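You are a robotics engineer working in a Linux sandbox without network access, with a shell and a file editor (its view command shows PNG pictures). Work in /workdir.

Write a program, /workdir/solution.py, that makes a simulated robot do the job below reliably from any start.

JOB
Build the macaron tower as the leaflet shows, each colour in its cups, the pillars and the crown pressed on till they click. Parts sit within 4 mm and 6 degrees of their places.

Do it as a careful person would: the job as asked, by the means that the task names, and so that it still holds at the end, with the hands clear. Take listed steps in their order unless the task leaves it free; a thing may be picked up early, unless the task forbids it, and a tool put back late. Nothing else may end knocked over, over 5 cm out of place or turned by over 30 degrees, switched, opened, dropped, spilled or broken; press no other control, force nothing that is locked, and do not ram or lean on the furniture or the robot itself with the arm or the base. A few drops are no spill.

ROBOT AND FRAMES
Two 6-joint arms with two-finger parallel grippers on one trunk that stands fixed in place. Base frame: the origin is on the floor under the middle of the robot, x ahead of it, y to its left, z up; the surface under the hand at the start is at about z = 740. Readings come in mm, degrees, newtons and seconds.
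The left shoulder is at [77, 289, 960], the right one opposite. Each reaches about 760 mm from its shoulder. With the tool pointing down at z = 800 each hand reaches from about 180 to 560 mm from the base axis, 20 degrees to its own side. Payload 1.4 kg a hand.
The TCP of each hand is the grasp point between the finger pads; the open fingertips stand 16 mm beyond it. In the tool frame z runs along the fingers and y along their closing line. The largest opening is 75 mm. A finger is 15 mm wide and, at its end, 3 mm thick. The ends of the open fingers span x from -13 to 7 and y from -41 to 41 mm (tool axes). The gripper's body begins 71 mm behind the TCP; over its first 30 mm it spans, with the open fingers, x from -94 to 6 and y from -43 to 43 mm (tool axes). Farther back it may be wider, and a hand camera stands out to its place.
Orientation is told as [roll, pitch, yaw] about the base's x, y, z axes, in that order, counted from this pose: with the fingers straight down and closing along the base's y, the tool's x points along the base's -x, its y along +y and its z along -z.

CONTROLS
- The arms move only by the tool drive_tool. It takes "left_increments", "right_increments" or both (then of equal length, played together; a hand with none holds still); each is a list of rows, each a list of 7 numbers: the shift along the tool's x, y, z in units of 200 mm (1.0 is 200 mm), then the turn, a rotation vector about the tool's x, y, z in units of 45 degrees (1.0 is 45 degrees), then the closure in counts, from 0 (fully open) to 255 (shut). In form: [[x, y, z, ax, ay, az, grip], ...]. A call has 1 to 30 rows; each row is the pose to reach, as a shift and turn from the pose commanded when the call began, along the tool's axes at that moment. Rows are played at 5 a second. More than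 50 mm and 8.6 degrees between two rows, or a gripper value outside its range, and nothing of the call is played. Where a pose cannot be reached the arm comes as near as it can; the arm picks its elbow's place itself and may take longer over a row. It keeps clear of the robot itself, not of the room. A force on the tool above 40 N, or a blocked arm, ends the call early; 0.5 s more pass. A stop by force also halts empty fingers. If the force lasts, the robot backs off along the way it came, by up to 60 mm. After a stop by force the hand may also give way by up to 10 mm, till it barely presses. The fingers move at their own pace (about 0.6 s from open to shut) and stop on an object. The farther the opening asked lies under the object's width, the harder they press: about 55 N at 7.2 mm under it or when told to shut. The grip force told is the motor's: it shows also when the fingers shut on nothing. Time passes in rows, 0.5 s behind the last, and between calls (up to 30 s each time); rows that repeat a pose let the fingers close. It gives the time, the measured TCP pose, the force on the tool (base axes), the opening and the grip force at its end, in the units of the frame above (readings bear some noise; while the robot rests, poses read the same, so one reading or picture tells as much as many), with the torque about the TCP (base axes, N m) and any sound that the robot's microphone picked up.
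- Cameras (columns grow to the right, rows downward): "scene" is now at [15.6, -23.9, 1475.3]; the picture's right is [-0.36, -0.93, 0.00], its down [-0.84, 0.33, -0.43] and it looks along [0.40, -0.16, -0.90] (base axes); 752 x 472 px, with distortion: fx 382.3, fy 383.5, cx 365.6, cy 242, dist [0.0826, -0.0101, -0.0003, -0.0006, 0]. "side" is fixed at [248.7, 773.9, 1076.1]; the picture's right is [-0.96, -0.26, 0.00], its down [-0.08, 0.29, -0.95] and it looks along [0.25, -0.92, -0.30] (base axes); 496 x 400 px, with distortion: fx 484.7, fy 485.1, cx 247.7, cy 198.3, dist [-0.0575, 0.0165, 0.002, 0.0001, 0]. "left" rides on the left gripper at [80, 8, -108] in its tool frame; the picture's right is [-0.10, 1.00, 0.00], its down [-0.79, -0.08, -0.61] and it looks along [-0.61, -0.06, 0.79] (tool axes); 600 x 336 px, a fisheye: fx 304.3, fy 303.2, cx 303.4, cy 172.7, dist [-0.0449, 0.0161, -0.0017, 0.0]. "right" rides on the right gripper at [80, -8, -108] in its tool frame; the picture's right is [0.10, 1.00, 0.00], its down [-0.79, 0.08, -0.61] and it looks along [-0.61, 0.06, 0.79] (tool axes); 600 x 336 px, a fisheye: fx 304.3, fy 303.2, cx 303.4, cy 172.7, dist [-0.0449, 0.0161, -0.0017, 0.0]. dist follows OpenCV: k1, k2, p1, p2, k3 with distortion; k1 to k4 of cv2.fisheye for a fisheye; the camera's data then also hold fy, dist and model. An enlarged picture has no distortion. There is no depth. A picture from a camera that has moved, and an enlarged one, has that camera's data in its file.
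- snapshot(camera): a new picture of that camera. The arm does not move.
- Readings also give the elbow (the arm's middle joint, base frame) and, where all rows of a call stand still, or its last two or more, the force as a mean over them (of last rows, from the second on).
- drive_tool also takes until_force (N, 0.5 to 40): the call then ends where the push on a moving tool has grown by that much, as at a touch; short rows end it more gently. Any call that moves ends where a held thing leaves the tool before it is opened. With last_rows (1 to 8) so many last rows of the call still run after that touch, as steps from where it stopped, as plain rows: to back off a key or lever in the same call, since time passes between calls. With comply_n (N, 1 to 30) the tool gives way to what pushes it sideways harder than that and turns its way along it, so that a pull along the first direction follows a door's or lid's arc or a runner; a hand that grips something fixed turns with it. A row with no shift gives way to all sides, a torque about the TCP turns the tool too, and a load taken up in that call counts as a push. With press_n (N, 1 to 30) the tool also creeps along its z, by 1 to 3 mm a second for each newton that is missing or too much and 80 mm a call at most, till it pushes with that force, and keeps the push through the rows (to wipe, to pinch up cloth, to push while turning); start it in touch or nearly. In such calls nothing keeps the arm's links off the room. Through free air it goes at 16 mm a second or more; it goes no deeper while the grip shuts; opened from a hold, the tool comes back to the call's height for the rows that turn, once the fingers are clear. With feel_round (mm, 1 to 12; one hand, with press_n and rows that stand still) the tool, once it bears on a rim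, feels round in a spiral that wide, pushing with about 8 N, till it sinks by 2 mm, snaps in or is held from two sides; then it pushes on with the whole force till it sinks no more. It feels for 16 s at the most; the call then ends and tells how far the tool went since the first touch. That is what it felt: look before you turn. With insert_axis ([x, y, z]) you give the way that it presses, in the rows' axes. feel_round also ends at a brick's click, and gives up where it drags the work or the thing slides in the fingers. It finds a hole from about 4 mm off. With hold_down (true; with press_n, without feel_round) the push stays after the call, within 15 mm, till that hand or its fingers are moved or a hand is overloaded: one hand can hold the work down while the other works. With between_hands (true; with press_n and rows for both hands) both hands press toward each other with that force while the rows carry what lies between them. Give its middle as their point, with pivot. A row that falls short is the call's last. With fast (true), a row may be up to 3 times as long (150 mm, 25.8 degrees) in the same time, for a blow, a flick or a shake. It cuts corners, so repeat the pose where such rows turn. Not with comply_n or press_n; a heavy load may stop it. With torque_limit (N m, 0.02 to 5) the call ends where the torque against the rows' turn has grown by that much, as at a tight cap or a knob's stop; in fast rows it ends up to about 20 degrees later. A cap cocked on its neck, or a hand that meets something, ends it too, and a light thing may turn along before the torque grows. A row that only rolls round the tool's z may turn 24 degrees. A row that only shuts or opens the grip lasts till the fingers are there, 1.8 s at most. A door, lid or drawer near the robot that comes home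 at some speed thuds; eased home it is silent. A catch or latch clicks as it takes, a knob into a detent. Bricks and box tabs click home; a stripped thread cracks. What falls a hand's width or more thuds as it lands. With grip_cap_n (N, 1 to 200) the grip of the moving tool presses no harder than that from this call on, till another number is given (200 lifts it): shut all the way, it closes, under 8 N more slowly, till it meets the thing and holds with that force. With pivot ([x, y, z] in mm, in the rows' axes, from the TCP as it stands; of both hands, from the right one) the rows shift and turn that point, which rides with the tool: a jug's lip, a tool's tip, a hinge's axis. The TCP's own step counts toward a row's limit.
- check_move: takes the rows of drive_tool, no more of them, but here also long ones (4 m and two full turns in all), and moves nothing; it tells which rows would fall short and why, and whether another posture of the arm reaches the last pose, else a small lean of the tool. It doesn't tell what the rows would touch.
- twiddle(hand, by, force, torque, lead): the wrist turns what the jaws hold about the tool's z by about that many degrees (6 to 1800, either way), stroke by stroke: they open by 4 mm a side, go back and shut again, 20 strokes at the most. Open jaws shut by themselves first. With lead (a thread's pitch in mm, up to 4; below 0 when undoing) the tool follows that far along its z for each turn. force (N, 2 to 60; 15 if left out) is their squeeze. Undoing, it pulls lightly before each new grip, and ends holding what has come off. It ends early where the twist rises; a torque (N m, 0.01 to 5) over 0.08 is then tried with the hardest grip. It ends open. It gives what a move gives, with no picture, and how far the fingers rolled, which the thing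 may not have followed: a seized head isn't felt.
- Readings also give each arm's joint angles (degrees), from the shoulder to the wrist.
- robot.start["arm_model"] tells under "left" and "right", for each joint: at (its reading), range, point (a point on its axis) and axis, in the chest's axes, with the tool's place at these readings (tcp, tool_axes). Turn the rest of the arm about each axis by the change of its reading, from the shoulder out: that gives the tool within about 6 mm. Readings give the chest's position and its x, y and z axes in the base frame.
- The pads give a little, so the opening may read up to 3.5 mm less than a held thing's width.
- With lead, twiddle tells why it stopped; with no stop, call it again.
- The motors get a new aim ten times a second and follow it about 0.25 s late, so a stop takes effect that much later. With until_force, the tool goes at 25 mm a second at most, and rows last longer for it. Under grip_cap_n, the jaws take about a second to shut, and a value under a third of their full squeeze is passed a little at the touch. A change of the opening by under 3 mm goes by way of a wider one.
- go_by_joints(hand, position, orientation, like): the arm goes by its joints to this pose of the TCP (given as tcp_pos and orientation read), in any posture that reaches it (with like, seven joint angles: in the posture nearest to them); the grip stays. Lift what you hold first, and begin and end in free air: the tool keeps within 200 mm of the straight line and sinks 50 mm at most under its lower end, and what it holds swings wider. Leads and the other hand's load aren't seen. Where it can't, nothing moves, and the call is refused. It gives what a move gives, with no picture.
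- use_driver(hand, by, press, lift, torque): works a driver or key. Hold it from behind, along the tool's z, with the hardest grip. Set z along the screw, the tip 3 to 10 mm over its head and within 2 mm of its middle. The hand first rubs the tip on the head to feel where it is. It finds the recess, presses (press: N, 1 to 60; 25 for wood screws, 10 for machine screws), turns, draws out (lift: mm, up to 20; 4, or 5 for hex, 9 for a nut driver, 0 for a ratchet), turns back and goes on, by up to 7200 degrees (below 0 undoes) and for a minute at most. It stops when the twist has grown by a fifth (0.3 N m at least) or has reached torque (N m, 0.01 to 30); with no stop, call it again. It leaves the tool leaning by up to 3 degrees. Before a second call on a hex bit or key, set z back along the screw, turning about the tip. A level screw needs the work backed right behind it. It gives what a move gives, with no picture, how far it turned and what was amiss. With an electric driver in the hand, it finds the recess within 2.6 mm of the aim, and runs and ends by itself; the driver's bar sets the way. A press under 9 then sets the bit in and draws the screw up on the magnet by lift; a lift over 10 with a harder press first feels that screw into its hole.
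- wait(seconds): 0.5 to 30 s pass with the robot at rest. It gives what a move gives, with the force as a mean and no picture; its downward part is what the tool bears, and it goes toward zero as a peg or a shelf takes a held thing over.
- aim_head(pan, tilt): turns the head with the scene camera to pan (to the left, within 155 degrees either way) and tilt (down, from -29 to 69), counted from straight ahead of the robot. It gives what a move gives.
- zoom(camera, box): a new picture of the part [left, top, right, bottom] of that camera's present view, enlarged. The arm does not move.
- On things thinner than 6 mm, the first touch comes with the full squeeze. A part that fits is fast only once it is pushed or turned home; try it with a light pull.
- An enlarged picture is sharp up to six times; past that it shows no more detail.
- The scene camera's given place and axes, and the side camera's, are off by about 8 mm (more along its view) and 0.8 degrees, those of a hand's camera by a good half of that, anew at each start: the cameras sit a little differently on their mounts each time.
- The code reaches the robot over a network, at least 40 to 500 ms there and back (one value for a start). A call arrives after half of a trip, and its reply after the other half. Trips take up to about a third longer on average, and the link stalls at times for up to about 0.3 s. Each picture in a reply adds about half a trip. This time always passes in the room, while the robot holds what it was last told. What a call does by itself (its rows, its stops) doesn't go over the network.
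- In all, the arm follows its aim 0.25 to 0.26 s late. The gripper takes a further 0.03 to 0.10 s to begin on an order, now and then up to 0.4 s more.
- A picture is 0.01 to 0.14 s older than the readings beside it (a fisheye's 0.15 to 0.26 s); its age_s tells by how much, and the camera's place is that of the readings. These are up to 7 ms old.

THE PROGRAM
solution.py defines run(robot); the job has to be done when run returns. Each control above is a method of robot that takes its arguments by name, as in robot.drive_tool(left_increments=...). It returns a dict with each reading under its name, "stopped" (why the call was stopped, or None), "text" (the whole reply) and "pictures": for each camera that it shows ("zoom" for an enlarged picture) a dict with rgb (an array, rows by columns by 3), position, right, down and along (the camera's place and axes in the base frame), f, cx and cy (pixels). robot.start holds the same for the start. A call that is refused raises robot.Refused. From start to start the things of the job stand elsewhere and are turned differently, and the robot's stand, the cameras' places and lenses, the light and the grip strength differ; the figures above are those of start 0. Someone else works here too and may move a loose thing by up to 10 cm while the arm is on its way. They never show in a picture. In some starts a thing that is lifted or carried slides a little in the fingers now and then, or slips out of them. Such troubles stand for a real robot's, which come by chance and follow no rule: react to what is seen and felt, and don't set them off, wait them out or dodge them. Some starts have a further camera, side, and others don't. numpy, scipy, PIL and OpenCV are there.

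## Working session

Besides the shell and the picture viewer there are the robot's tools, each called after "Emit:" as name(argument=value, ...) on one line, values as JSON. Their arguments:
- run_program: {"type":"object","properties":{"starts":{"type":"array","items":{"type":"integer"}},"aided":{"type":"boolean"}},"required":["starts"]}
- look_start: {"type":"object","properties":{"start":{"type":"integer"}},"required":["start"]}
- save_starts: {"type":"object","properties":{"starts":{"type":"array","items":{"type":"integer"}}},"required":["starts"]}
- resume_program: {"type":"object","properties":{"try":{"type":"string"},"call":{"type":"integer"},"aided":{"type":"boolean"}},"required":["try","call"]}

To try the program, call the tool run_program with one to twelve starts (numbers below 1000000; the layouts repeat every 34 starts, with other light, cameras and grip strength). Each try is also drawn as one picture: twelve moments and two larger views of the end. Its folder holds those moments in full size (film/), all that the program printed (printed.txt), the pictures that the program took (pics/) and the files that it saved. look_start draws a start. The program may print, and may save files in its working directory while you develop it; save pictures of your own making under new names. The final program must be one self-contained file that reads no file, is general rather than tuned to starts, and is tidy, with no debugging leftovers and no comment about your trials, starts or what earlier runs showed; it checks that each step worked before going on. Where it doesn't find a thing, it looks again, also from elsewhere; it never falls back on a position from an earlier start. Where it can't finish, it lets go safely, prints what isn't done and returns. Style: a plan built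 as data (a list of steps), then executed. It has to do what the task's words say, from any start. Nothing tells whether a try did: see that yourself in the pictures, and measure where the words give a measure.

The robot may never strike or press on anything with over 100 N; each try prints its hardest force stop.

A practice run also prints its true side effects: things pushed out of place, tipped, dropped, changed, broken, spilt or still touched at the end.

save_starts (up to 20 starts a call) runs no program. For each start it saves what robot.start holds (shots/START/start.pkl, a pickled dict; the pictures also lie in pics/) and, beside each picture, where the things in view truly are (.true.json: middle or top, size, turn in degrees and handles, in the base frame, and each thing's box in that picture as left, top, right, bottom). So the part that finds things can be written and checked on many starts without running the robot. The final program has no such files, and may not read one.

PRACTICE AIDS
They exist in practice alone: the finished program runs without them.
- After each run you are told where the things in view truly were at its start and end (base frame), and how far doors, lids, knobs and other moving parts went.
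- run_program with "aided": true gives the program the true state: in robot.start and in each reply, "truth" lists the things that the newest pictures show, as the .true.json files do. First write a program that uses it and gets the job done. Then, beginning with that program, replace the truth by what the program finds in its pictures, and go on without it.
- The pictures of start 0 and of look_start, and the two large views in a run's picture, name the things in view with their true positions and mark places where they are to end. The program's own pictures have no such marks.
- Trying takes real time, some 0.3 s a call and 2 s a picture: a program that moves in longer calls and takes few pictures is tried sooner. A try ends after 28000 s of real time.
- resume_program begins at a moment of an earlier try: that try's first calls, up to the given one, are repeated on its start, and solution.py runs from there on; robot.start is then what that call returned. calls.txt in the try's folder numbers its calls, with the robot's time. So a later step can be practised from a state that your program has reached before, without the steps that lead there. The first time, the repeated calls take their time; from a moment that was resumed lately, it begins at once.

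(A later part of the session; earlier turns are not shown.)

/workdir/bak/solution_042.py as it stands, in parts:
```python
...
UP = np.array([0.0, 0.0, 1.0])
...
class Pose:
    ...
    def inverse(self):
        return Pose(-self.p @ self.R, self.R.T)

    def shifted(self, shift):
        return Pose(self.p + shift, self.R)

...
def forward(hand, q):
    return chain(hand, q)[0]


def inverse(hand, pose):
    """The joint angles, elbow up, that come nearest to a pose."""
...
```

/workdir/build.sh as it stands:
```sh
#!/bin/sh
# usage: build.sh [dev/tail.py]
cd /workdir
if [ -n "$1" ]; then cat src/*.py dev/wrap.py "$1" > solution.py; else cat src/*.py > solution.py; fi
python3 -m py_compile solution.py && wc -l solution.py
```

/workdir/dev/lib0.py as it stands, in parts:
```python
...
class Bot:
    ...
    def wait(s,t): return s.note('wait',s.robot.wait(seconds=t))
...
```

View /workdir/runs/042_start110/film.png

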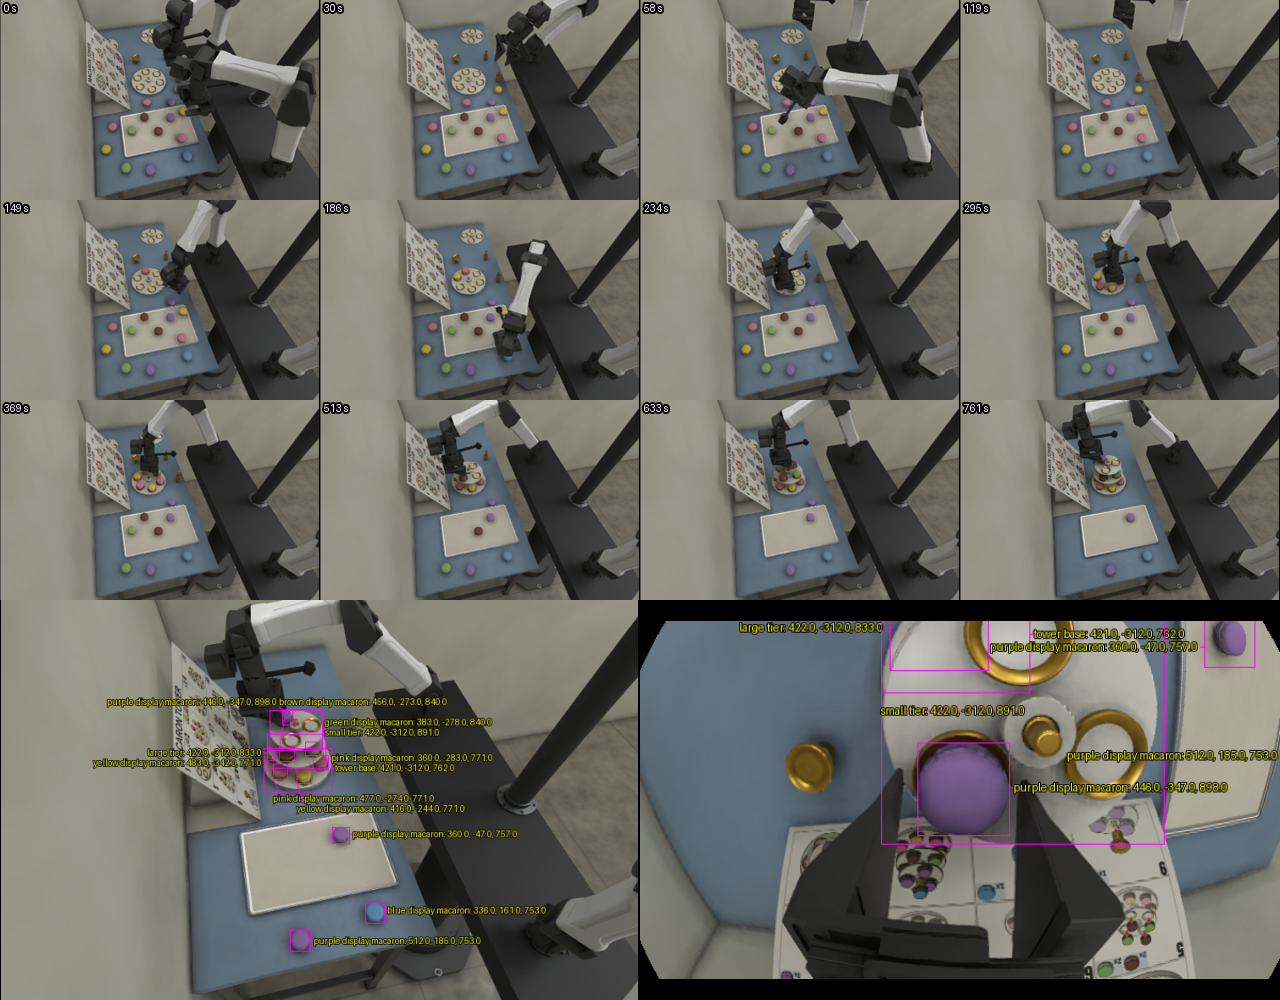

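```bash
cd /workdir; cat src/10_head.py src/20_geom.py; cat runs/042_start110/pics/444_right.json; cat dev/full.py; cat dev/wrap.py; cat dev/cfg.py
```

```text
"""Builds the macaron tower that the leaflet shows.

Each hand camera is calibrated against its own fingers, and each arm against the tower's base. Things are
found by colour and then located by fitting their outlines. The right hand builds; whatever lies beyond its
easy reach is first brought nearer. Lengths are in mm and angles in degrees.
"""
import contextlib
import functools
import itertools
import re
from collections import Counter
from dataclasses import dataclass

import cv2
import numpy as np
from scipy.linalg import block_diag
from scipy.ndimage import distance_transform_edt, map_coordinates
from scipy.optimize import least_squares
from scipy.spatial.transform import Rotation

# ---------------------------------------------------------------------------------------------- the job

# The leaflet's steps. A cup's angle is counted round the tower, as in the leaflet's view from above.
PLAN = [
    ("fill", "pink", "base", 0), ("fill", "yellow", "base", 60), ("fill", "pink", "base", 120),
    ("fill", "yellow", "base", 180), ("fill", "pink", "base", 240), ("fill", "yellow", "base", 300),
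    ("press", "long pillar", "base"),
    ("stack", "large tier", "long pillar"),
    ("fill", "green", "large tier", 45), ("fill", "brown", "large tier", 135),
    ("fill", "green", "large tier", 225), ("fill", "brown", "large tier", 315),
    ("press", "short pillar", "large tier"),
    ("stack", "small tier", "short pillar"),
    ("fill", "purple", "small tier", 30), ("fill", "purple", "small tier", 150),
    ("fill", "purple", "small tier", 270),
    ("press", "crown", "small tier"),
    ("fill", "blue", "crown", 0),
]

TABLE = 740.0
STAND_FRONT, STAND_BOTTOM, STAND_TOP, STAND_HALF_WIDTH, MAST_RADIUS = 155.0, 790.0, 852.0, 435.0, 60.0
UP = np.array([0.0, 0.0, 1.0])


@dataclass(frozen=True)
class Shape:
    """A round part. Its origin is the middle of its underside; a solid is a list of (radius, height)."""
    colour: str
    solids: tuple
    cups: tuple = ()
    cup_circle: float = 0.0
    floor: float = 0.0        # the height of the cups' floors
    seat: float = 0.0         # the height at which the tower's next part sits

    @property
    def radius(self):
        return max(r for solid in self.solids for r, _ in solid)

    @property
    def height(self):
        return max(z for solid in self.solids for _, z in solid)


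def cylinder(radius, low, high, bevel=0.7):
    return (radius, low), (radius, high - bevel), (radius - bevel, high)


def pillar(body):
    return Shape("gold", (cylinder(12.7, 0, body), cylinder(7.7, body, body + 22, 1.2),
                          cylinder(5.7, body + 22, body + 35.7, 1.2)), seat=body)


CUP_INNER, CUP_LIP, CUP_OUTER, CUP_HEIGHT = 17.3, 22.5, 23.7, 5.0
RING = cylinder(CUP_OUTER, 0, CUP_HEIGHT)
MACARON = ((10, 0), (17, 2), (19.5, 4.6), (20.6, 8), (20.6, 18), (19.5, 21.4), (17, 24), (10, 26))
FLAVOURS = ("pink", "yellow", "green", "brown", "purple", "blue")
ON_EDGE = {f"{flavour} on edge": flavour for flavour in FLAVOURS}      # as a macaron may land when it has slipped
SHAPES = {
    "base": Shape("white", (((97.6, 0),) + cylinder(99, 2, 18, 2), cylinder(15.5, 18, 30), cylinder(5.6, 30, 44, 1.2)),
                  (0, 60, 120, 180, 240, 300), 68.0, 18.0, 30.0),
    "large tier": Shape("white", (cylinder(80, 0, 5), cylinder(15, 5, 22)), (45, 135, 225, 315), 52.0, 5.0, 22.0),
    "small tier": Shape("white", (cylinder(70, 0, 5), cylinder(15, 5, 22)), (30, 150, 270), 42.0, 5.0, 22.0),
    "long pillar": pillar(52.5),
    "short pillar": pillar(38),
    "crown": Shape("gold", (cylinder(12.7, 0, 36), cylinder(24.3, 36, 44, 1)), (0,), 0.0, 39.5),
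    **{flavour: Shape(flavour, (MACARON,)) for flavour in FLAVOURS},
    **{name: Shape(flavour, (cylinder(22, 0, 41),)) for name, flavour in ON_EDGE.items()},
}


class Trouble(Exception):
    """A step did not come off."""


# ---------------------------------------------------------------------------------------------- geometry

def turn(vector):
    """The rotation matrix of a rotation vector."""
    return Rotation.from_rotvec(vector, degrees=True).as_matrix()


def turn_of(matrix):
    return Rotation.from_matrix(matrix).as_rotvec(degrees=True)


def about_x(angle):
    c, s = np.cos(np.radians(angle)), np.sin(np.radians(angle))
    return np.array([[1, 0, 0], [0, c, -s], [0, s, c]])


def about_y(angle):
    c, s = np.cos(np.radians(angle)), np.sin(np.radians(angle))
    return np.array([[c, 0, s], [0, 1, 0], [-s, 0, c]])


def about_z(angle):
    c, s = np.cos(np.radians(angle)), np.sin(np.radians(angle))
    return np.array([[c, -s, 0], [s, c, 0], [0, 0, 1]])


def unit(vectors):
    return vectors / (np.linalg.norm(vectors, axis=-1, keepdims=True) + 1e-12)


def heading(vector):
    return np.degrees(np.arctan2(vector[1], vector[0]))


def toward(angle):
    return about_z(angle)[:, 0]


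def wrap(angle, period=360):
    return (angle + period / 2) % period - period / 2


def flat_distance(a, b):
    return float(np.hypot(a[0] - b[0], a[1] - b[1]))


def circle(count):
    angles = np.linspace(0, 2 * np.pi, count, endpoint=False)
    return np.stack([np.cos(angles), np.sin(angles), 0 * angles], -1)


class Pose:
    """A place p and axes R (as columns)."""

    def __init__(self, p, R=None):
        self.p = np.array(p, float)
        self.R = np.eye(3) if R is None else R

    def __matmul__(self, other):
        return Pose(self.at(other.p), self.R @ other.R)

    def at(self, points):
        return np.asarray(points, float) @ self.R.T + self.p

    def local(self, points):
        return (np.asarray(points, float) - self.p) @ self.R

    def inverse(self):
        return Pose(-self.p @ self.R, self.R.T)

    def shifted(self, shift):
        return Pose(self.p + shift, self.R)

    def nudged(self, change):
        return Pose(self.p + change[:3], turn(change[3:6]) @ self.R)

    def change_to(self, other):
        return np.r_[other.p - self.p, turn_of(other.R @ self.R.T)]

    @property
    def yaw(self):
        return heading(self.R[:, 0])

    @property
    def tilt(self):
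        return np.degrees(np.arccos(np.clip(self.R[2, 2], -1, 1)))


def upright(pose):
    return Pose(pose.p, about_z(pose.yaw))


# ---------------------------------------------------------------------------------------------- the arms' joints

TOOL_DOWN = np.diag([-1.0, 1.0, -1.0])
SIDE = {"left": -1, "right": 1}
SHOULDER = {"left": np.array([60.0, 300.0, 960.0]), "right": np.array([60.0, -300.0, 960.0])}
UPPER_ARM, FOREARM, WRIST = 264.0, np.array([245.0, 0.0, 60.0]), 74.0
WRIST_TO_TCP = np.array([44.0, 0.0, 166.3])
JOINT_RANGE = np.array([[-148, 173], [-88, 118], [2, 175], [-88, 88], [2, 178], [-118, 118]])


def tool_axes(bearing, pitch, roll=0.0):
    """The fingers point down, are swung out by pitch toward the bearing, and rolled about their own length."""
    return about_z(bearing) @ about_y(-pitch) @ about_z(roll) @ TOOL_DOWN


def chain(hand, q):
    """The tool's pose and the places of shoulder, elbow, forearm's end and wrist at the joint angles q."""
    side = SIDE[hand]
    plane = about_z(side * q[0])
    shoulder = SHOULDER[hand] + 20 * plane[:, 0]
    elbow = shoulder + UPPER_ARM * (plane @ about_y(q[1]))[:, 2]
    knuckle = elbow + plane @ about_y(q[1] + q[2] - 90) @ FOREARM
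    axes = plane @ about_y(q[1] + q[2] + q[3] - 180)
    wrist = knuckle - WRIST * axes[:, 2]
    tool = axes @ about_x(-side * (q[4] - 90)) @ about_z(-side * q[5]) @ TOOL_DOWN
    return Pose(wrist + tool @ WRIST_TO_TCP, tool), (shoulder, elbow, knuckle, wrist), axes


def forward(hand, q):
    return chain(hand, q)[0]


def inverse(hand, pose):
    """The joint angles, elbow up, that come nearest to a pose."""
    side = SIDE[hand]
    wrist = pose.at(-WRIST_TO_TCP) - SHOULDER[hand]
    bearing = heading(wrist)
    m = about_z(-bearing) @ pose.R @ TOOL_DOWN
    pitch = np.arctan2(m[0, 2], m[2, 2])
    swing, spin = np.degrees([np.arcsin(-m[1, 2]), np.arctan2(m[1, 0], m[1, 1])])
    out, up = np.hypot(wrist[0], wrist[1]) - 20 + WRIST * np.sin(pitch), wrist[2] + WRIST * np.cos(pitch)
    fore = np.linalg.norm(FOREARM)
    span = np.clip(np.hypot(out, up), 60, UPPER_ARM + fore - 0.01)
    lift = np.arctan2(out, up) - np.arccos((UPPER_ARM ** 2 + span ** 2 - fore ** 2) / (2 * UPPER_ARM * span))
    bend = (np.pi - np.arccos((UPPER_ARM ** 2 + fore ** 2 - span ** 2) / (2 * UPPER_ARM * fore))
            + np.arctan2(FOREARM[2], FOREARM[0]))
    lift, bend, pitch = np.degrees([lift, bend, pitch])
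    return np.array([side * bearing, lift, bend, pitch + 180 - lift - bend, 90 - side * swing, -side * spin])


def gravity_arms(hand, q):
    """How hard the arm's weight turns each joint; about 1 at full stretch."""
    tool, joints, axes = chain(hand, q)
    middles = np.vstack([(np.array(joints[:-1]) + joints[1:]) / 2, tool.at([-44, 0, -110])])
    masses = np.array([1.4, 1.2, 0.7, 0.8])
    moments = np.array([masses[k:] @ (middles[k:] - joint) for k, joint in enumerate(joints)])
    torques = moments[:, [1, 0, 2]] * [-1, 1, 0]
    return np.r_[0, torques[:3] @ axes[:, 1] / [1500, 650, 130], -SIDE[hand] * torques[3] @ axes[:, 0] / 45, 0]


def gripper_spheres(opening):
    """Spheres (x, y, z, radius) that cover the gripper and its camera, in tool axes."""
    front = [(7, 0, 16), (7, 3, 16), (7, 0, 8), (7, 4.5, 8), (7, 0, 0), (7, 6, 0), (7, 7, -8), (7, 0, -16),
             (7, 10, -16), (7, 13, -24), (7, 0, -32), (7, 17, -32), (7, 27, -46), (7, 0, -48), (7, 28, -62)]
    back = [(-1, 3, 16), (-8, 0, 16), (-8, 3, 16), (-15, 2, 8), (-22, 3, 0), (-22, 7, -12), (-30, 3, -9),
            (-38, 4, -18), (-25, 14, -32), (-47, 5, -27), (-57, 6, -36), (-35, 24, -52), (-75, 10, -46),
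            (-65, 24, -54), (-94, 0, -52), (-94, 22, -54)]
    finger = np.c_[np.array(front + back) + [0, opening / 2, 0], np.zeros(len(front + back))]
    finger[:, 3] = np.clip(-0.08 * finger[:, 2], 0, 4)
    palm = [(x, y, -86, 20) for x in (-78, -44, -10) for y in (-28, 0, 28)]
    barrel = [(-44, 0, z, 35) for z in (-115, -145, -175)]
    rod = [(x, 0, -119, 8) for x in (0, 15, 30, 45, 60)]
    return np.vstack([finger, finger * [1, -1, 1, 1], palm, barrel, rod])


def arm_spheres(hand, q, tool_spheres):
    """Spheres that cover the tool, the links from the elbow on, and the shoulder with the upper arm."""
    tool, (shoulder, elbow, knuckle, wrist), axes = chain(hand, q)
    links = np.vstack([np.c_[np.linspace(elbow, knuckle, 6), np.full(6, 55)], np.r_[(knuckle + wrist) / 2, 45],
                       np.r_[wrist + 50 * axes[:, 0], 40], np.r_[wrist + 78 * axes[:, 0], 40]])
    root = np.c_[[SHOULDER[hand] - 40 * UP, *np.linspace(shoulder, elbow, 7)[:4]], [60, 62, 55, 50, 50]]
    return np.c_[tool.at(tool_spheres[:, :3]), tool_spheres[:, 3]], links, root


def apart(spheres, others):
    """Each sphere's distance from the nearest of the others."""
    return (np.linalg.norm(spheres[:, None, :3] - others[:, :3], axis=-1) - others[:, 3]).min(1) - spheres[:, 3]


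{"position": [356.7, -337.3, 1050.1], "right": [0.1193, 0.9928, -0.0028], "down": [0.7426, -0.0874, 0.6641], "along": [0.6591, -0.0813, -0.7477], "f": 304.3, "cx": 303.4, "cy": 172.7, "fy": 303.2, "dist": [-0.0449, 0.0161, -0.0017, 0.0], "model": "fisheye", "age_s": 0.191}REPLAY, UPTO, STATE, LAST, LOST = None, 10**9, None, 99, None
exec(open('/workdir/dev/cfg.py').read())
def pz(p): return None if p is None else (p.p.copy(), p.R.copy())
def zp(t): return None if t is None else Pose(*t)
def dump_state(b):
    r=b.room; ix=lambda t: None if t is None or t not in r.things else r.things.index(t)
    return dict(things=[(t.name,pz(t.pose),ix(t.host)) for t in r.things], furn=[pz(r.tray),pz(r.leaflet),pz(r.table)], half=r.table_half, top=r.unexplored_top,
        hands={h.name:dict(errors=h.errors,mount=pz(h.mount),cast=h.cast,grip=h.grip,load=ix(h.load),hold=pz(h.hold),aim=h.aim,slack=h.slack,snags=[pz(x) for x in h.snags]) for h in b.hands}, readings={k:v for k,v in b.hands[0].readings.items() if k.startswith(('left_','right_'))})
def load_state(b,s):
    r=b.room; r.things=[Thing(n,zp(p)) for n,p,_ in s['things']]
    for t,(_,_,h) in zip(r.things,s['things']): t.host=None if h is None else r.things[h]
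    r.tray,r.leaflet,r.table=map(zp,s['furn']); r.table_half=s['half']; r.unexplored_top=s['top']
    for h in b.hands:
        d=s['hands'][h.name]; h.errors,h.mount,h.cast,h.grip,h.hold,h.aim,h.slack=d['errors'],zp(d['mount']),d['cast'],d['grip'],zp(d['hold']),d['aim'],d['slack']
        h.snags=[zp(x) for x in d.get('snags',[])]; h.load=None if d['load'] is None else r.things[d['load']]
STATES={}; CUR=[]; VIEWS={}; BUILDER=None
def trace(owner,name,before=None,after=None):
    f=owner[name] if isinstance(owner,dict) else getattr(owner,name)
    def g(*a,**k):
        c=before(*a,**k) if before else None
        try: r=f(*a,**k)
        except Trouble as e:
            if not getattr(e,'told',0): note('  !! TROUBLE in',name,':',e); e.told=1
            raise
        if after: after(r,c,*a,**k)
        return r
    owner.__setitem__(name,g) if isinstance(owner,dict) else setattr(owner,name,g)
def leanof(w): return round(float(np.degrees(np.arccos(-w.grasp.R[2,2]))))
def step_begin(b,step,*a):
    if CUR==[step]: return
    CUR[:]=[step]
    STATES[len(REC.log)-1]=dict(dump_state(b),step=PLAN.index(step)); pickle.dump(STATES,open('states.pkl','wb')); note('STEP',PLAN.index(step),step,'t',max(e['r'].get('t') or 0 for e in REC.log[-5:]))
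    if PLAN.index(step)>=LAST: raise StopIteration('missing %s'%dict(missing(b.room)))
trace(Builder,'take',lambda b,t,w: note(' take',t.name,t.pose.p,w.hand.name,'lean',leanof(w),'cost %.1f'%w.cost,'->',w.goal.p),lambda r,c,b,t,w: note('  held w',w.hand.opening,'off',(w.grasp@w.hand.hold).p))
trace(Builder,'locate',lambda b,h,t,f:t.pose,lambda v,c,b,h,t,f: note('  located',t.name,c.change_to(t.pose)[[0,1,2,5]]))
trace(globals(),'sight_tower',lambda r,v,*a:r.deck.pose,lambda ok,c,r,v,*a: note('  tower',r.deck.name,c.change_to(r.deck.pose)[[0,1,2,5]],'z0 %.1f'%(r.one('base').pose.p[2]-TABLE),'twist %.1f'%wrap(r.deck.pose.yaw-r.one('base').pose.yaw),'' if ok else 'NOT SEEN'))
trace(globals(),'review',lambda r,v:{t:t.pose.p for t in r.things},lambda _,c,r,v:[note('  MOVED',t.name,c[t],t.pose.p) for t in c if flat_distance(c[t],t.pose.p)>6])
trace(Builder,'drag',lambda b,t,w: note(' DRAG',t.name,t.pose.p,w.hand.name,'lean',leanof(w),'cost %.1f'%w.cost,'->',w.goal.p),lambda r,c,b,t,w: note('  dragged to',t.pose.p))
trace(Builder,'attempt',step_begin);trace(Builder,'free_hands');trace(Builder,'search',lambda b,n:any(missing(b.room)[x] for x in n) and note(' SEARCH',n))
trace(Hand,'set_opening',lambda h,*a,**k:h.pose,lambda r,c,h,o,**k: note('  jaw',o,c.change_to(h.pose)[:3]))
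trace(Hand,'glide',None,lambda r,c,h,g,*a,**k: note('  touch',g.change_to(h.pose),'F',h.reading('contact_force')) if k.get('touching') else 0)
trace(Builder,'sight_load',lambda b,v: v.hand.hold,lambda r,c,b,v: note('  load',c.change_to(v.hand.hold)))
trace(Hand,'settle',lambda *a:len(REC.log),lambda r,c,h,g,*a,**k: note('  settled',len(REC.log)-c,g.change_to(h.pose)[:3]))
def after_look(v,c,h,*a,**k): VIEWS[len(REC.log)-1]=dump_state(BUILDER); pickle.dump(VIEWS,open('views.pkl','wb'))
trace(Hand,'look',None,after_look)
def after_call(r,c,h,control,**k):
    extra=[l for l in r.get('text','').split('\n') if l and not l.startswith(('t:','left_','right_','chest','head','left j','right j'))]
    if control=='drive_tool' and (extra or 'press_n' in k): note('  >>',{a:b for a,b in k.items() if 'incre' not in a and a!='insert_axis'},*extra,'at',h.pose.p,'F',h.reading('contact_force'))
trace(Hand,'call',None,after_call);trace(Hand,'push',lambda h,*a:len(REC.log),lambda r,c,h,g,*a:note('  PUSHED',len(REC.log)-c))
def after_sight(f,c,r,v,t,sp,*a):
    if CUR and sp[0]==3: note('  VERDICT',t.name,place_for(CUR[0],r).change_to(f.pose)[:3],'%.2f %d'%(f.share,f.count))
trace(Builder,'sight_in_cup',None,lambda ok,c,b,h,t,p:note('  VERDICT',t.name,p.change_to(t.pose)[:3],ok))
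trace(Hand,'follow',None,lambda r,c,h,path,pace=1,touching=False:(not touching and np.linalg.norm(forward(h.name,path[-1]).p-h.read_pose.p)>10) and note('  SHORT',h.read_pose.p-forward(h.name,path[-1]).p))
trace(globals(),'sight',None,after_sight)
trace(Builder,'untwist',lambda b,m:abs(b.room.twist)>m and note(' UNTWIST',b.room.twist));trace(Builder,'find_tower',lambda b,h:note(' FIND TOWER'))
exec(open('/workdir/dev/more.py').read())
def main(robot):
    global BUILDER, survey, PLAN_TODO
    b=BUILDER=Builder(robot)
    if STATE:
        S=pickle.load(open(f'/workdir/runs/{STATE[0]}/states.pkl','rb')); s=S.get(STATE[1]) or dict(pickle.load(open(f'/workdir/runs/{STATE[0]}/views.pkl','rb'))[STATE[1]],step=S[max(c for c in S if c<=STATE[1])]['step']); load_state(b,s); b.lost_at=LOST
        for step in PLAN[:s['step']]: b.done[step]=min((t for t in b.room.things if t.name==step[1] and t.built),key=lambda t:np.linalg.norm(t.pose.p-place_for(step,b.room).p))
        if len(STATE)>2: del PLAN[s['step']+STATE[2]:]
        b.carry_out()
    else: b.build()
    b.withdraw(); note('FINISHED')
    return b
run = wrapped(main, REPLAY, UPTO)


# ---- dev wrapper: logs replies, can replay an earlier try
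import pickle, time, traceback, json, glob, os
np.set_printoptions(precision=1, suppress=True, linewidth=200)
class Rec:
    def __init__(s, robot, replay=None, upto=10**9):
        s.robot = robot; s.log = []; s.old = []; s.Refused = getattr(robot, 'Refused', type('R', (Exception,), {})); s.upto = upto
        if replay:
            s.old = pickle.load(open(f'/workdir/runs/{replay}/log.pkl', 'rb')); s.start = s.old[0]['r']
        else: s.start = robot.start
        s.log.append(dict(c='start', r=s.pack(s.start))); s.t0 = time.time(); s.inrobot = 0; s.truth = s.start.get('truth')
    def pack(s, r):
        r = dict(r); r['pictures'] = {k: {**p, 'rgb': p['rgb'] if isinstance(p['rgb'], bytes) else cv2.imencode('.png', p['rgb'])[1].tobytes()} for k, p in (r.get('pictures') or {}).items()}; return r
    def __getattr__(s, c):
        def f(**k):
            n = len(s.log); t = time.time()
            if n < len(s.old) and n <= s.upto:
                assert s.old[n]['c'] == c, (n, c, s.old[n]['c'])
                s.log.append(s.old[n]); r = dict(s.old[n]['r'])
                r['pictures'] = {a: {**p, 'rgb': cv2.imdecode(np.frombuffer(p['rgb'], 'u1'), 1)} for a, p in r['pictures'].items()}
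            else:
                if s.robot is None: raise SystemExit('replay over')
                r = getattr(s.robot, c)(**k); s.log.append(dict(c=c, k=k, r=s.pack(r)))
            s.inrobot += time.time() - t
            if r.get('truth'): s.truth = r['truth']
            return r
        return f
    def save(s):
        pickle.dump(s.log, open('log.pkl', 'wb')); print('calls', len(s.log), 'wall %.0f in robot %.0f' % (time.time() - s.t0, s.inrobot))
REC = None
def note(*a): print(f'[{len(REC.log)-1 if REC else 0}]', *a, file=NOTES, flush=True)
import sys
NOTES = sys.stdout
def setup(robot):
    room, readings = Room(), dict(robot.start)
    hands = {name: Hand(robot, name, readings, room) for name in SIDE}
    hands['left'].other, hands['right'].other = hands['right'], hands['left']
    return room, hands
def wrapped(main, replay=None, upto=10**9):
    def run(robot):
        global REC, NOTES
        REC = Rec(robot, replay, upto); NOTES = open('notes.txt', 'w')
        try: main(REC)
        except Exception as e: traceback.print_exc(file=NOTES); NOTES.flush(); print('EXC',repr(e))
        finally: REC.save()
    return run
STATE=('037_start14',48); LAST=1
```

```bash
cd /workdir; grep -n "def raised" -A10 src/*.py; cat src/40_room.py | sed -n 1,140p
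```

```text
src/40_room.py:46:def raised(tool, height):
src/40_room.py-47-    """The tool's pose straight above; close to the robot's stand, slanting away from it."""
src/40_room.py-48-    return tool.shifted([np.clip(STAND_FRONT + 20 + 0.5 * height - tool.p[0], 0, 0.6 * height), 0, height])
src/40_room.py-49-
src/40_room.py-50-
src/40_room.py-51-class Room:
src/40_room.py-52-    """What is known of the things on the table, and of what the arms must not touch."""
src/40_room.py-53-
src/40_room.py-54-    def __init__(self):
src/40_room.py-55-        self.things = []
src/40_room.py-56-        self.tray = self.leaflet = self.table = self.table_half = None
# ---------------------------------------------------------------------------------------------- the room

TRAY_HALF, TRAY_FLOOR, TRAY_RIM = np.array([180.0, 107.0]), 4.0, 13.0
LEAFLET_HALF_WIDTH, LEAFLET_DEPTH, LEAFLET_HEIGHT = 210.0, 157.0, 252.0
CELL, MAP_CORNER, MAP_SHAPE = 3.0, np.array([120.0, -950.0]), (270, 500)


@dataclass(eq=False)
class Thing:
    name: str
    pose: Pose
    host: "Thing" = None      # the part of the tower that it has been put on

    @property
    def shape(self):
        return SHAPES[self.name]

    @property
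    def built(self):
        return self.name == "base" or self.host is not None

    def pieces(self):
        return pieces_of(self.name, self.pose)

    def cylinders(self):
        """Upright cylinders (x, y, radius, bottom, top) that cover it."""
        found = []
        for solid in self.shape.solids:
            radius, ends = max(r for r, _ in solid), self.pose.at([UP * solid[0][1], UP * solid[-1][1]])
            rise = radius * np.sin(np.radians(self.pose.tilt))
            found.append([*ends.mean(0)[:2], radius + flat_distance(*ends) / 2, ends[:, 2].min() - rise,
                          ends[:, 2].max() + rise])
        return found


def gap(across, upward):
    """The distance from a solid, given the distances from its side and from its top or bottom."""
    return np.where((across > 0) & (upward > 0), np.hypot(across, upward), np.maximum(across, upward))


def gap_to_stand(points):
    x, y, z = points.T
    return gap(np.maximum(x - STAND_FRONT, np.abs(y) - STAND_HALF_WIDTH), np.maximum(z - STAND_TOP, STAND_BOTTOM - z))


def raised(tool, height):
    """The tool's pose straight above; close to the robot's stand, slanting away from it."""
    return tool.shifted([np.clip(STAND_FRONT + 20 + 0.5 * height - tool.p[0], 0, 0.6 * height), 0, height])


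class Room:
    """What is known of the things on the table, and of what the arms must not touch."""

    def __init__(self):
        self.things = []
        self.tray = self.leaflet = self.table = self.table_half = None
        self.unexplored_top = TABLE + 110

    def all(self, name):
        return [thing for thing in self.things if thing.name == name]

    def one(self, name):
        found = self.all(name)
        if not found:
            raise Trouble(f"the {name} is not to be seen")
        return found[0]

    def loose(self, name):
        return [thing for thing in self.all(name) if not thing.built]

    @property
    def deck(self):
        """The tower's top plate."""
        return max((thing for thing in self.things if thing.built and thing.shape.colour == "white"),
                   key=lambda thing: thing.pose.p[2])

    @property
    def twist(self):
        """How far the top plate is turned from the way that the leaflet shows."""
        return wrap(self.deck.pose.yaw - self.one("base").pose.yaw)

    def outside_tray(self, points):
        return np.max(np.abs(self.tray.local(points)[..., :2]) - TRAY_HALF, axis=-1)

    def outside_table(self, points):
        return np.max(np.abs(self.table.local(points)[..., :2]) - self.table_half, axis=-1)

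    @property
    def levels(self):
        """The heights at which loose things may lie."""
        return [TABLE] + [thing.pose.p[2] + thing.shape.floor for thing in self.things
                          if thing.built and thing.shape.cups]

    def ground(self, point):
        """The height of what a thing at a point stands on."""
        floors = [thing.pose.p[2] + thing.shape.floor for thing in self.things
                  if thing.built and thing.shape.cups and flat_distance(thing.pose.p, point) < thing.shape.radius]
        return max([TABLE + (TRAY_FLOOR if self.tray and self.outside_tray(point) < 0 else 0)]
                   + [z for z in floors if z < point[2] + 9])

    def gap_to_leaflet(self, points):
        if not self.leaflet:
            return np.full(len(points), np.inf)
        x, y, height = self.leaflet.local(points).T
        before = (height * LEAFLET_DEPTH - x * LEAFLET_HEIGHT) / np.hypot(LEAFLET_DEPTH, LEAFLET_HEIGHT)
        beside = np.abs(y) - LEAFLET_HALF_WIDTH if self.table else before
        return gap(beside, np.maximum(before, height - LEAFLET_HEIGHT))

    def is_in_sight(self, eye, point):
        """Whether neither the robot's stand nor the leaflet lies between an eye and a point."""
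        line = np.linspace(eye, point + 10 * UP, 30)
        return gap_to_stand(line).min() > 8 and not (self.table and self.gap_to_leaflet(line).min() < 0)

    def around(self, point, but=()):
        """The pieces of the things that stand near a point."""
        return [piece for thing in self.things if thing not in but and flat_distance(thing.pose.p, point) < 220
                for piece in thing.pieces()]

    def obstacles(self, things):
        """A function that gives each sphere's distance from the furniture and the given things."""
        cylinders = np.array([c for thing in things for c in thing.cylinders()])

        def distances(points):
            places, z = points[:, :3], points[:, 2]
            gaps = [z - self.unexplored_top, np.hypot(places[:, 0], places[:, 1]) - MAST_RADIUS, gap_to_stand(places),
                    self.gap_to_leaflet(places) - 3]
            if len(cylinders):
                across = np.hypot(places[:, :1] - cylinders[:, 0], places[:, 1:2] - cylinders[:, 1]) - cylinders[:, 2]
                gaps.append(gap(across, np.maximum(cylinders[:, 3] - z[:, None], z[:, None] - cylinders[:, 4])).min(1))
            if self.tray:
                outside = self.outside_tray(places)
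                gaps += [gap(outside, z - TABLE - TRAY_FLOOR), gap(np.abs(outside + 5) - 5, z - TABLE - TRAY_RIM)]
            if self.table:
                x, y, _ = self.table.local(places).T
                gaps += [self.table_half[0] + 15 - x, self.table_half[1] + 40 + y]
            return np.min(gaps, axis=0) - points[:, 3]

        return distances
```

```bash
cd /workdir; cat > solution.py <<'EOF'
def run(robot):
    r = robot.wait(seconds=0.5)
    print(r["text"])
EOF
```

```text
(no output)
```

Emit:
resume_program(try="042_start110", call=401)

```text
start 110: the program ran to its end; ended at 762 s after 1 calls; force stops 0; side effects: none; picture: runs/043_start110/film.png
truly, at the start (base frame, mm): tower base middle [421.0, -312.0, 762.0], turned -86.0 degrees; large tier middle [320.0, -712.0, 751.0], turned 117.0 degrees; small tier middle [631.0, -673.0, 751.0], turned 3.0 degrees; pink display macaron middle [337.0, 73.0, 757.0], turned -40.0 degrees; yellow display macaron middle [287.0, -66.0, 757.0], turned -75.0 degrees; pink display macaron middle [461.0, -164.0, 753.0], turned -96.0 degrees; yellow display macaron middle [269.0, -213.0, 753.0], turned -22.0 degrees; pink display macaron middle [653.0, -57.0, 753.0], turned 96.0 degrees; yellow display macaron middle [692.0, 50.0, 753.0], turned 87.0 degrees; green display macaron middle [563.0, -17.0, 757.0], turned -152.0 degrees; brown display macaron middle [490.0, -78.0, 757.0], turned -156.0 degrees; green display macaron middle [613.0, 154.0, 753.0], turned -179.0 degrees; brown display macaron middle [437.0, 15.0, 757.0], turned -126.0 degrees; purple display macaron middle [512.0, 185.0, 753.0], turned -50.0 degrees; purple display macaron middle [332.0, -138.0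, 755.0], turned -34.0 degrees; purple display macaron middle [360.0, -47.0, 757.0], turned -151.0 degrees
truly, at the end (base frame, mm): tower base middle [421.0, -312.0, 762.0], turned -86.0 degrees; large tier middle [422.0, -312.0, 833.0], turned 94.0 degrees; small tier middle [422.0, -312.0, 891.0], turned 34.0 degrees; pink display macaron middle [477.0, -274.0, 771.0], turned -124.0 degrees; yellow display macaron middle [416.0, -244.0, 771.0], turned -71.0 degrees; pink display macaron middle [426.0, -380.0, 771.0], turned -121.0 degrees; yellow display macaron middle [483.0, -342.0, 771.0], turned -32.0 degrees; pink display macaron middle [360.0, -283.0, 771.0], turned 85.0 degrees; yellow display macaron middle [365.0, -350.0, 771.0], turned 4.0 degrees; green display macaron middle [461.0, -347.0, 840.0], turned 169.0 degrees; brown display macaron middle [456.0, -273.0, 840.0], turned 134.0 degrees; green display macaron middle [383.0, -278.0, 840.0], turned 68.0 degrees; brown display macaron middle [387.0, -352.0, 840.0], turned -91.0 degrees; purple display macaron middle [512.0, 185.0, 753.0], turned -50.0 degrees; purple display macaron middle [446.0, -347.0, 898.0], turned -119.0 degrees; purple display macaron middle [360.0, -47.0, 757.0], turned -151.0 degrees
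t: 761.7
left_tcp_pos: [263.5, 473.4, 1001.5]
left_orientation: [1.3, -2.7, 18.4]
left_contact_force: [-1.0, 0.0, 0.0]
left_mean force: [-0.15, 0.01, 0.07]
left_torque: [0.06, -0.03, -0.03]
left_grip_width: 54.9
left_grasp_force: 0.1
left_joint angles: [-37.2, 5.4, 0.0, 93.7, 78.0, 90.4, -18.8]
left_elbow: [96.1, 325.1, 1223.5]
right_tcp_pos: [446.7, -350.5, 907.2]
right_orientation: [0.2, 6.4, -13.0]
right_contact_force: [-2.7, 0.3, -0.6]
right_mean force: [-3.07, 0.67, -0.81]
right_torque: [0.02, -0.02, 0.01]
right_grip_width: 55.0
right_grasp_force: 0.0
right_joint angles: [-8.3, 45.3, 0.0, 59.4, 81.6, 89.3, 4.7]
right_elbow: [264.0, -330.0, 1144.6]
chest position: [-0.0, -0.1, 960.0]
chest axes: [[1.0, 0.0, 0.0], [0.0, 1.0, 0.0], [0.0, 0.0, 1.0]]
```

```bash
cd /workdir; ./build.sh >/dev/null; cat > dev/c.py <<'EOF'
import sys; sys.path.insert(0,'/workdir')
from solution import *
q=np.array([-8.3,45.3,59.4,81.6,89.3,4.7]); p=forward('right',q); print(p.p, inverse('right',p.shifted(45*UP)).round(1))
EOF
python3 dev/c.py; cmp solution.py bak/solution_042.py; grep -h "TROUBLE" runs/*/notes.txt | sed 's/^\[[0-9]*\] *//' | sed -E 's/(pink|yellow|green|brown|purple|blue)/MAC/' | cut -c1-130 | sort | uniq -c | sort -rn | head -60
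```

```text
[ 446.63668365 -350.70781461  907.5809426 ] [-8.3 46.6 46.9 92.8 89.3  4.7]
    106 !! TROUBLE in attempt : the MAC is out of reach
     83 !! TROUBLE in attempt : the MAC macaron sits askew
     48 !! TROUBLE in locate : the MAC is not where it was
     19 !! TROUBLE in take : the fingers did not close on the MAC
     19 !! TROUBLE in search : the MAC is not to be seen
     18 !! TROUBLE in take : the MAC has been moved
     18 !! TROUBLE in glide : a pose is out of reach
     13 !! TROUBLE in sight_load : the MAC does not show between the fingers
     12 !! TROUBLE in locate : the right hand was stopped: a row fell short
     12 !! TROUBLE in attempt : the tower does not show where it was
     12 !! TROUBLE in attempt : the long pillar is out of reach
      9 !! TROUBLE in attempt : the tower does not show
      7 !! TROUBLE in attempt : the small tier is out of reach
      6 !! TROUBLE in settle : something is under the right hand
      6 !! TROUBLE in free_hands : there is no room to put the MAC down
      6 !! TROUBLE in follow : something holds the left hand back
      5 !! TROUBLE in attempt : the MAC does not come within reach
      5 !! TROUBLE in attempt : something is under the left hand
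      4 !! TROUBLE in attempt : the MAC is not to be seen in its place
      3 !! TROUBLE in take : the right hand was stopped: a row fell short
      3 !! TROUBLE in take : the right hand finds no free way
      3 !! TROUBLE in take : something is under the left hand
      3 !! TROUBLE in sight_load : the long pillar does not show between the fingers
      3 !! TROUBLE in glide : the right hand was stopped: a row fell short
      2 !! TROUBLE in take : the right hand was stopped: stopped in row 7 (right hand): the held thing left the tool; the commanded pose i
      2 !! TROUBLE in take : the large tier has been moved
      2 !! TROUBLE in take : the MAC is not where it was
      2 !! TROUBLE in locate : the long pillar is not where it was
      2 !! TROUBLE in follow : something holds the right hand back
      1 !! TROUBLE in untwist : the MAC is not to be seen in its place
      1 !! TROUBLE in take : the small tier has been moved
      1 !! TROUBLE in take : the fingers did not close on the small tier
      1 !! TROUBLE in take : something is under the right hand
      1 !! TROUBLE in sight_load : the small tier does not show between the fingers
      1 !! TROUBLE in search : the long pillar is not to be seen
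      1 !! TROUBLE in locate : the right hand finds no free way
      1 !! TROUBLE in locate : a pose is out of reach
      1 !! TROUBLE in glide : the right hand was stopped: stopped in row 8 (right hand): the held thing left the tool; the commanded pose 
      1 !! TROUBLE in glide : the right hand was stopped: stopped in row 7 (right hand): the held thing left the tool; the commanded pose 
      1 !! TROUBLE in follow : the right hand was stopped: stopped in row 8 (right hand): the held thing left the tool; the commanded pose
      1 !! TROUBLE in drag : the small tier has been moved
      1 !! TROUBLE in drag : the MAC has been moved
      1 !! TROUBLE in attempt : the right hand was stopped: stopped in row 11 (right hand): the held thing left the tool; the commanded po
      1 !! TROUBLE in attempt : the MAC is not to be seen
```

```bash
cd /workdir; grep -il "leaves\|left the\|slip\|no longer" runs/*/notes.txt | head -50; grep -i "leaves\|left the\|slip\|no longer" runs/*/notes.txt | cut -c1-220 | head -60
```

```text
runs/020_start8/notes.txt
runs/024_start29/notes.txt
runs/033_start18/notes.txt
runs/033_start23/notes.txt
runs/033_start25/notes.txt
runs/037_start11/notes.txt
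runs/037_start32/notes.txt
runs/020_start8/notes.txt:[278]   >> {} stopped in row 7 (right hand): the held thing left the tool; the commanded pose is now the measured one at [542.8 -16.9 816.1] F [ 0.2  0.4 -0.1]
runs/020_start8/notes.txt:[278]   !! TROUBLE in take : the right hand was stopped: stopped in row 7 (right hand): the held thing left the tool; the commanded pose is now the measured one
runs/024_start29/notes.txt:[150]   >> {} stopped in row 7 (right hand): the held thing left the tool; the commanded pose is now the measured one at [ 460.9 -140.3  834.8] F [-4.4 -2.6 -0.2]
runs/024_start29/notes.txt:[150]   !! TROUBLE in take : the right hand was stopped: stopped in row 7 (right hand): the held thing left the tool; the commanded pose is now the measured one
runs/033_start18/notes.txt:[71]   >> {} stopped in row 7 (right hand): the held thing left the tool; the commanded pose is now the measured one at [220.3  55.4 819.3] F [-0.4 -0.1 -0.1]
runs/033_start18/notes.txt:[71]   !! TROUBLE in glide : the right hand was stopped: stopped in row 7 (right hand): the held thing left the tool; the commanded pose is now the measured one
runs/033_start23/notes.txt:[78]   >> {} stopped in row 11 (right hand): the held thing left the tool; the commanded pose is now the measured one at [ 449.2 -198.3  823.7] F [3.1 0.6 0.6]
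runs/033_start23/notes.txt:[78]   !! TROUBLE in attempt : the right hand was stopped: stopped in row 11 (right hand): the held thing left the tool; the commanded pose is now the measured one
runs/033_start25/notes.txt:[107]   >> {} stopped in row 8 (right hand): the held thing left the tool; the commanded pose is now the measured one at [ 410.8 -222.4  828.9] F [2.2 0.5 0. ]
runs/033_start25/notes.txt:[107]   !! TROUBLE in glide : the right hand was stopped: stopped in row 8 (right hand): the held thing left the tool; the commanded pose is now the measured one
runs/037_start11/notes.txt:[134]   >> {'grip_cap_n': 25} stopped in row 3 (right hand): the held thing left the tool; the commanded pose is now the measured one at [ 550.4 -205.8  785.1] F [2.9 1.6 0. ]
runs/037_start32/notes.txt:[565]   >> {} stopped in row 8 (right hand): the held thing left the tool; the commanded pose is now the measured one at [290.4  -7.9 818.4] F [-0.1 -0.7 -0.2]
runs/037_start32/notes.txt:[566]   !! TROUBLE in follow : the right hand was stopped: stopped in row 8 (right hand): the held thing left the tool; the commanded pose is now the measured one
```

```bash
cd /workdir; for r in 020_start8:278 024_start29:150 033_start18:71 033_start23:78 033_start25:107 037_start32:565; do d=${r%:*}; c=${r#*:}; echo == $d; grep -n "^\[$c\]" runs/$d/notes.txt | head -1 | cut -d: -f1 | while read n; do sed -n "$((n-8)),$((n+5))p" runs/$d/notes.txt | grep -E "take|STEP|SEARCH" | cut -c1-150; done; grep -c " take " runs/$d/notes.txt; done; grep -B8 "pillar does not show\|tier does not show" runs/*/notes.txt | grep -E "take|TROUB" | cut -c1-170
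```

```text
== 020_start8
[267] STEP 8 ('fill', 'green', 'large tier', 45) t 522.2
[267]  take green [550.2 -13.1 742.5] right lean 30 cost 5.7 -> [ 452.3 -344.6  830.1]
[278]   !! TROUBLE in take : the right hand was stopped: stopped in row 7 (right hand): the held thing left the tool; the commanded pose is now the me
[279]  take green [598.4 160.1 738.3] left lean 20 cost 6.9 -> [327.  20. 744.]
18
== 024_start29
[138]  take yellow [ 459.9 -143.   759.5] right lean 0 cost 0.6 -> [ 457.4 -140.9  759.4]
[150]   !! TROUBLE in take : the right hand was stopped: stopped in row 7 (right hand): the held thing left the tool; the commanded pose is now the me
[151]  SEARCH ['yellow']
[153]  take yellow [ 459.7 -146.   759.5] right lean 0 cost 1.0 -> [ 455.4 -142.1  759.5]
15
== 033_start18
[65] STEP 1 ('fill', 'yellow', 'base', 60) t 171.8
[65]  take yellow [223.3  55.4 745.1] right lean 0 cost 3.1 -> [ 393.3 -238.3  760.3]
[72]  SEARCH ['yellow']
[77]  take yellow [181.1  55.2 740. ] right lean 10 cost 4.6 -> [ 393.3 -238.3  760.3]
24
== 033_start23
[69] STEP 1 ('fill', 'yellow', 'base', 60) t 159.8
[69]  take yellow [360.4  60.2 744. ] right lean 0 cost 0.1 -> [ 444.1 -229.2  763.5]
[79]  SEARCH ['yellow']
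[106]  take yellow [ 588.7 -169.5  740. ] right lean 30 cost 5.8 -> [ 444.1 -229.2  763.5]
13
== 033_start25
[101]  take pink [ 411.6 -223.4  760.8] right lean 0 cost 0.2 -> [ 409.3 -223.3  760.8]
[108]  SEARCH ['pink']
[110]  take pink [ 407.5 -222.7  760.4] right lean 0 cost 0.9 -> [ 410.1 -221.5  760.4]
27
== 037_start32
[556]  take blue [294.9  -3.5 747. ] right lean 20 cost 5.5 -> [ 459.1 -145.4  944.5]
[567]  SEARCH ['blue']
[569]  take blue [302.3 -21.  740. ] right lean 20 cost 6.2 -> [ 459.1 -145.4  944.5]
31
runs/031_start15/notes.txt:[221]   !! TROUBLE in sight_load : the long pillar does not show between the fingers
runs/031_start15/notes.txt:[225]   !! TROUBLE in sight_load : the long pillar does not show between the fingers
runs/031_start4/notes.txt-[454]  take small tier [ 661.4 -583.1  747.6] right lean 45 cost 53.2 -> [ 411. -540.  740.]
runs/031_start4/notes.txt:[463]   !! TROUBLE in sight_load : the small tier does not show between the fingers
runs/033_start14/notes.txt-[59]   !! TROUBLE in glide : the right hand was stopped: a row fell short
runs/033_start14/notes.txt-[60]  take long pillar [ 173.7 -267.6  739.5] right lean 28 cost 52.5 -> [ 271. -428.  740.]
runs/033_start14/notes.txt:[70]   !! TROUBLE in sight_load : the long pillar does not show between the fingers
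```

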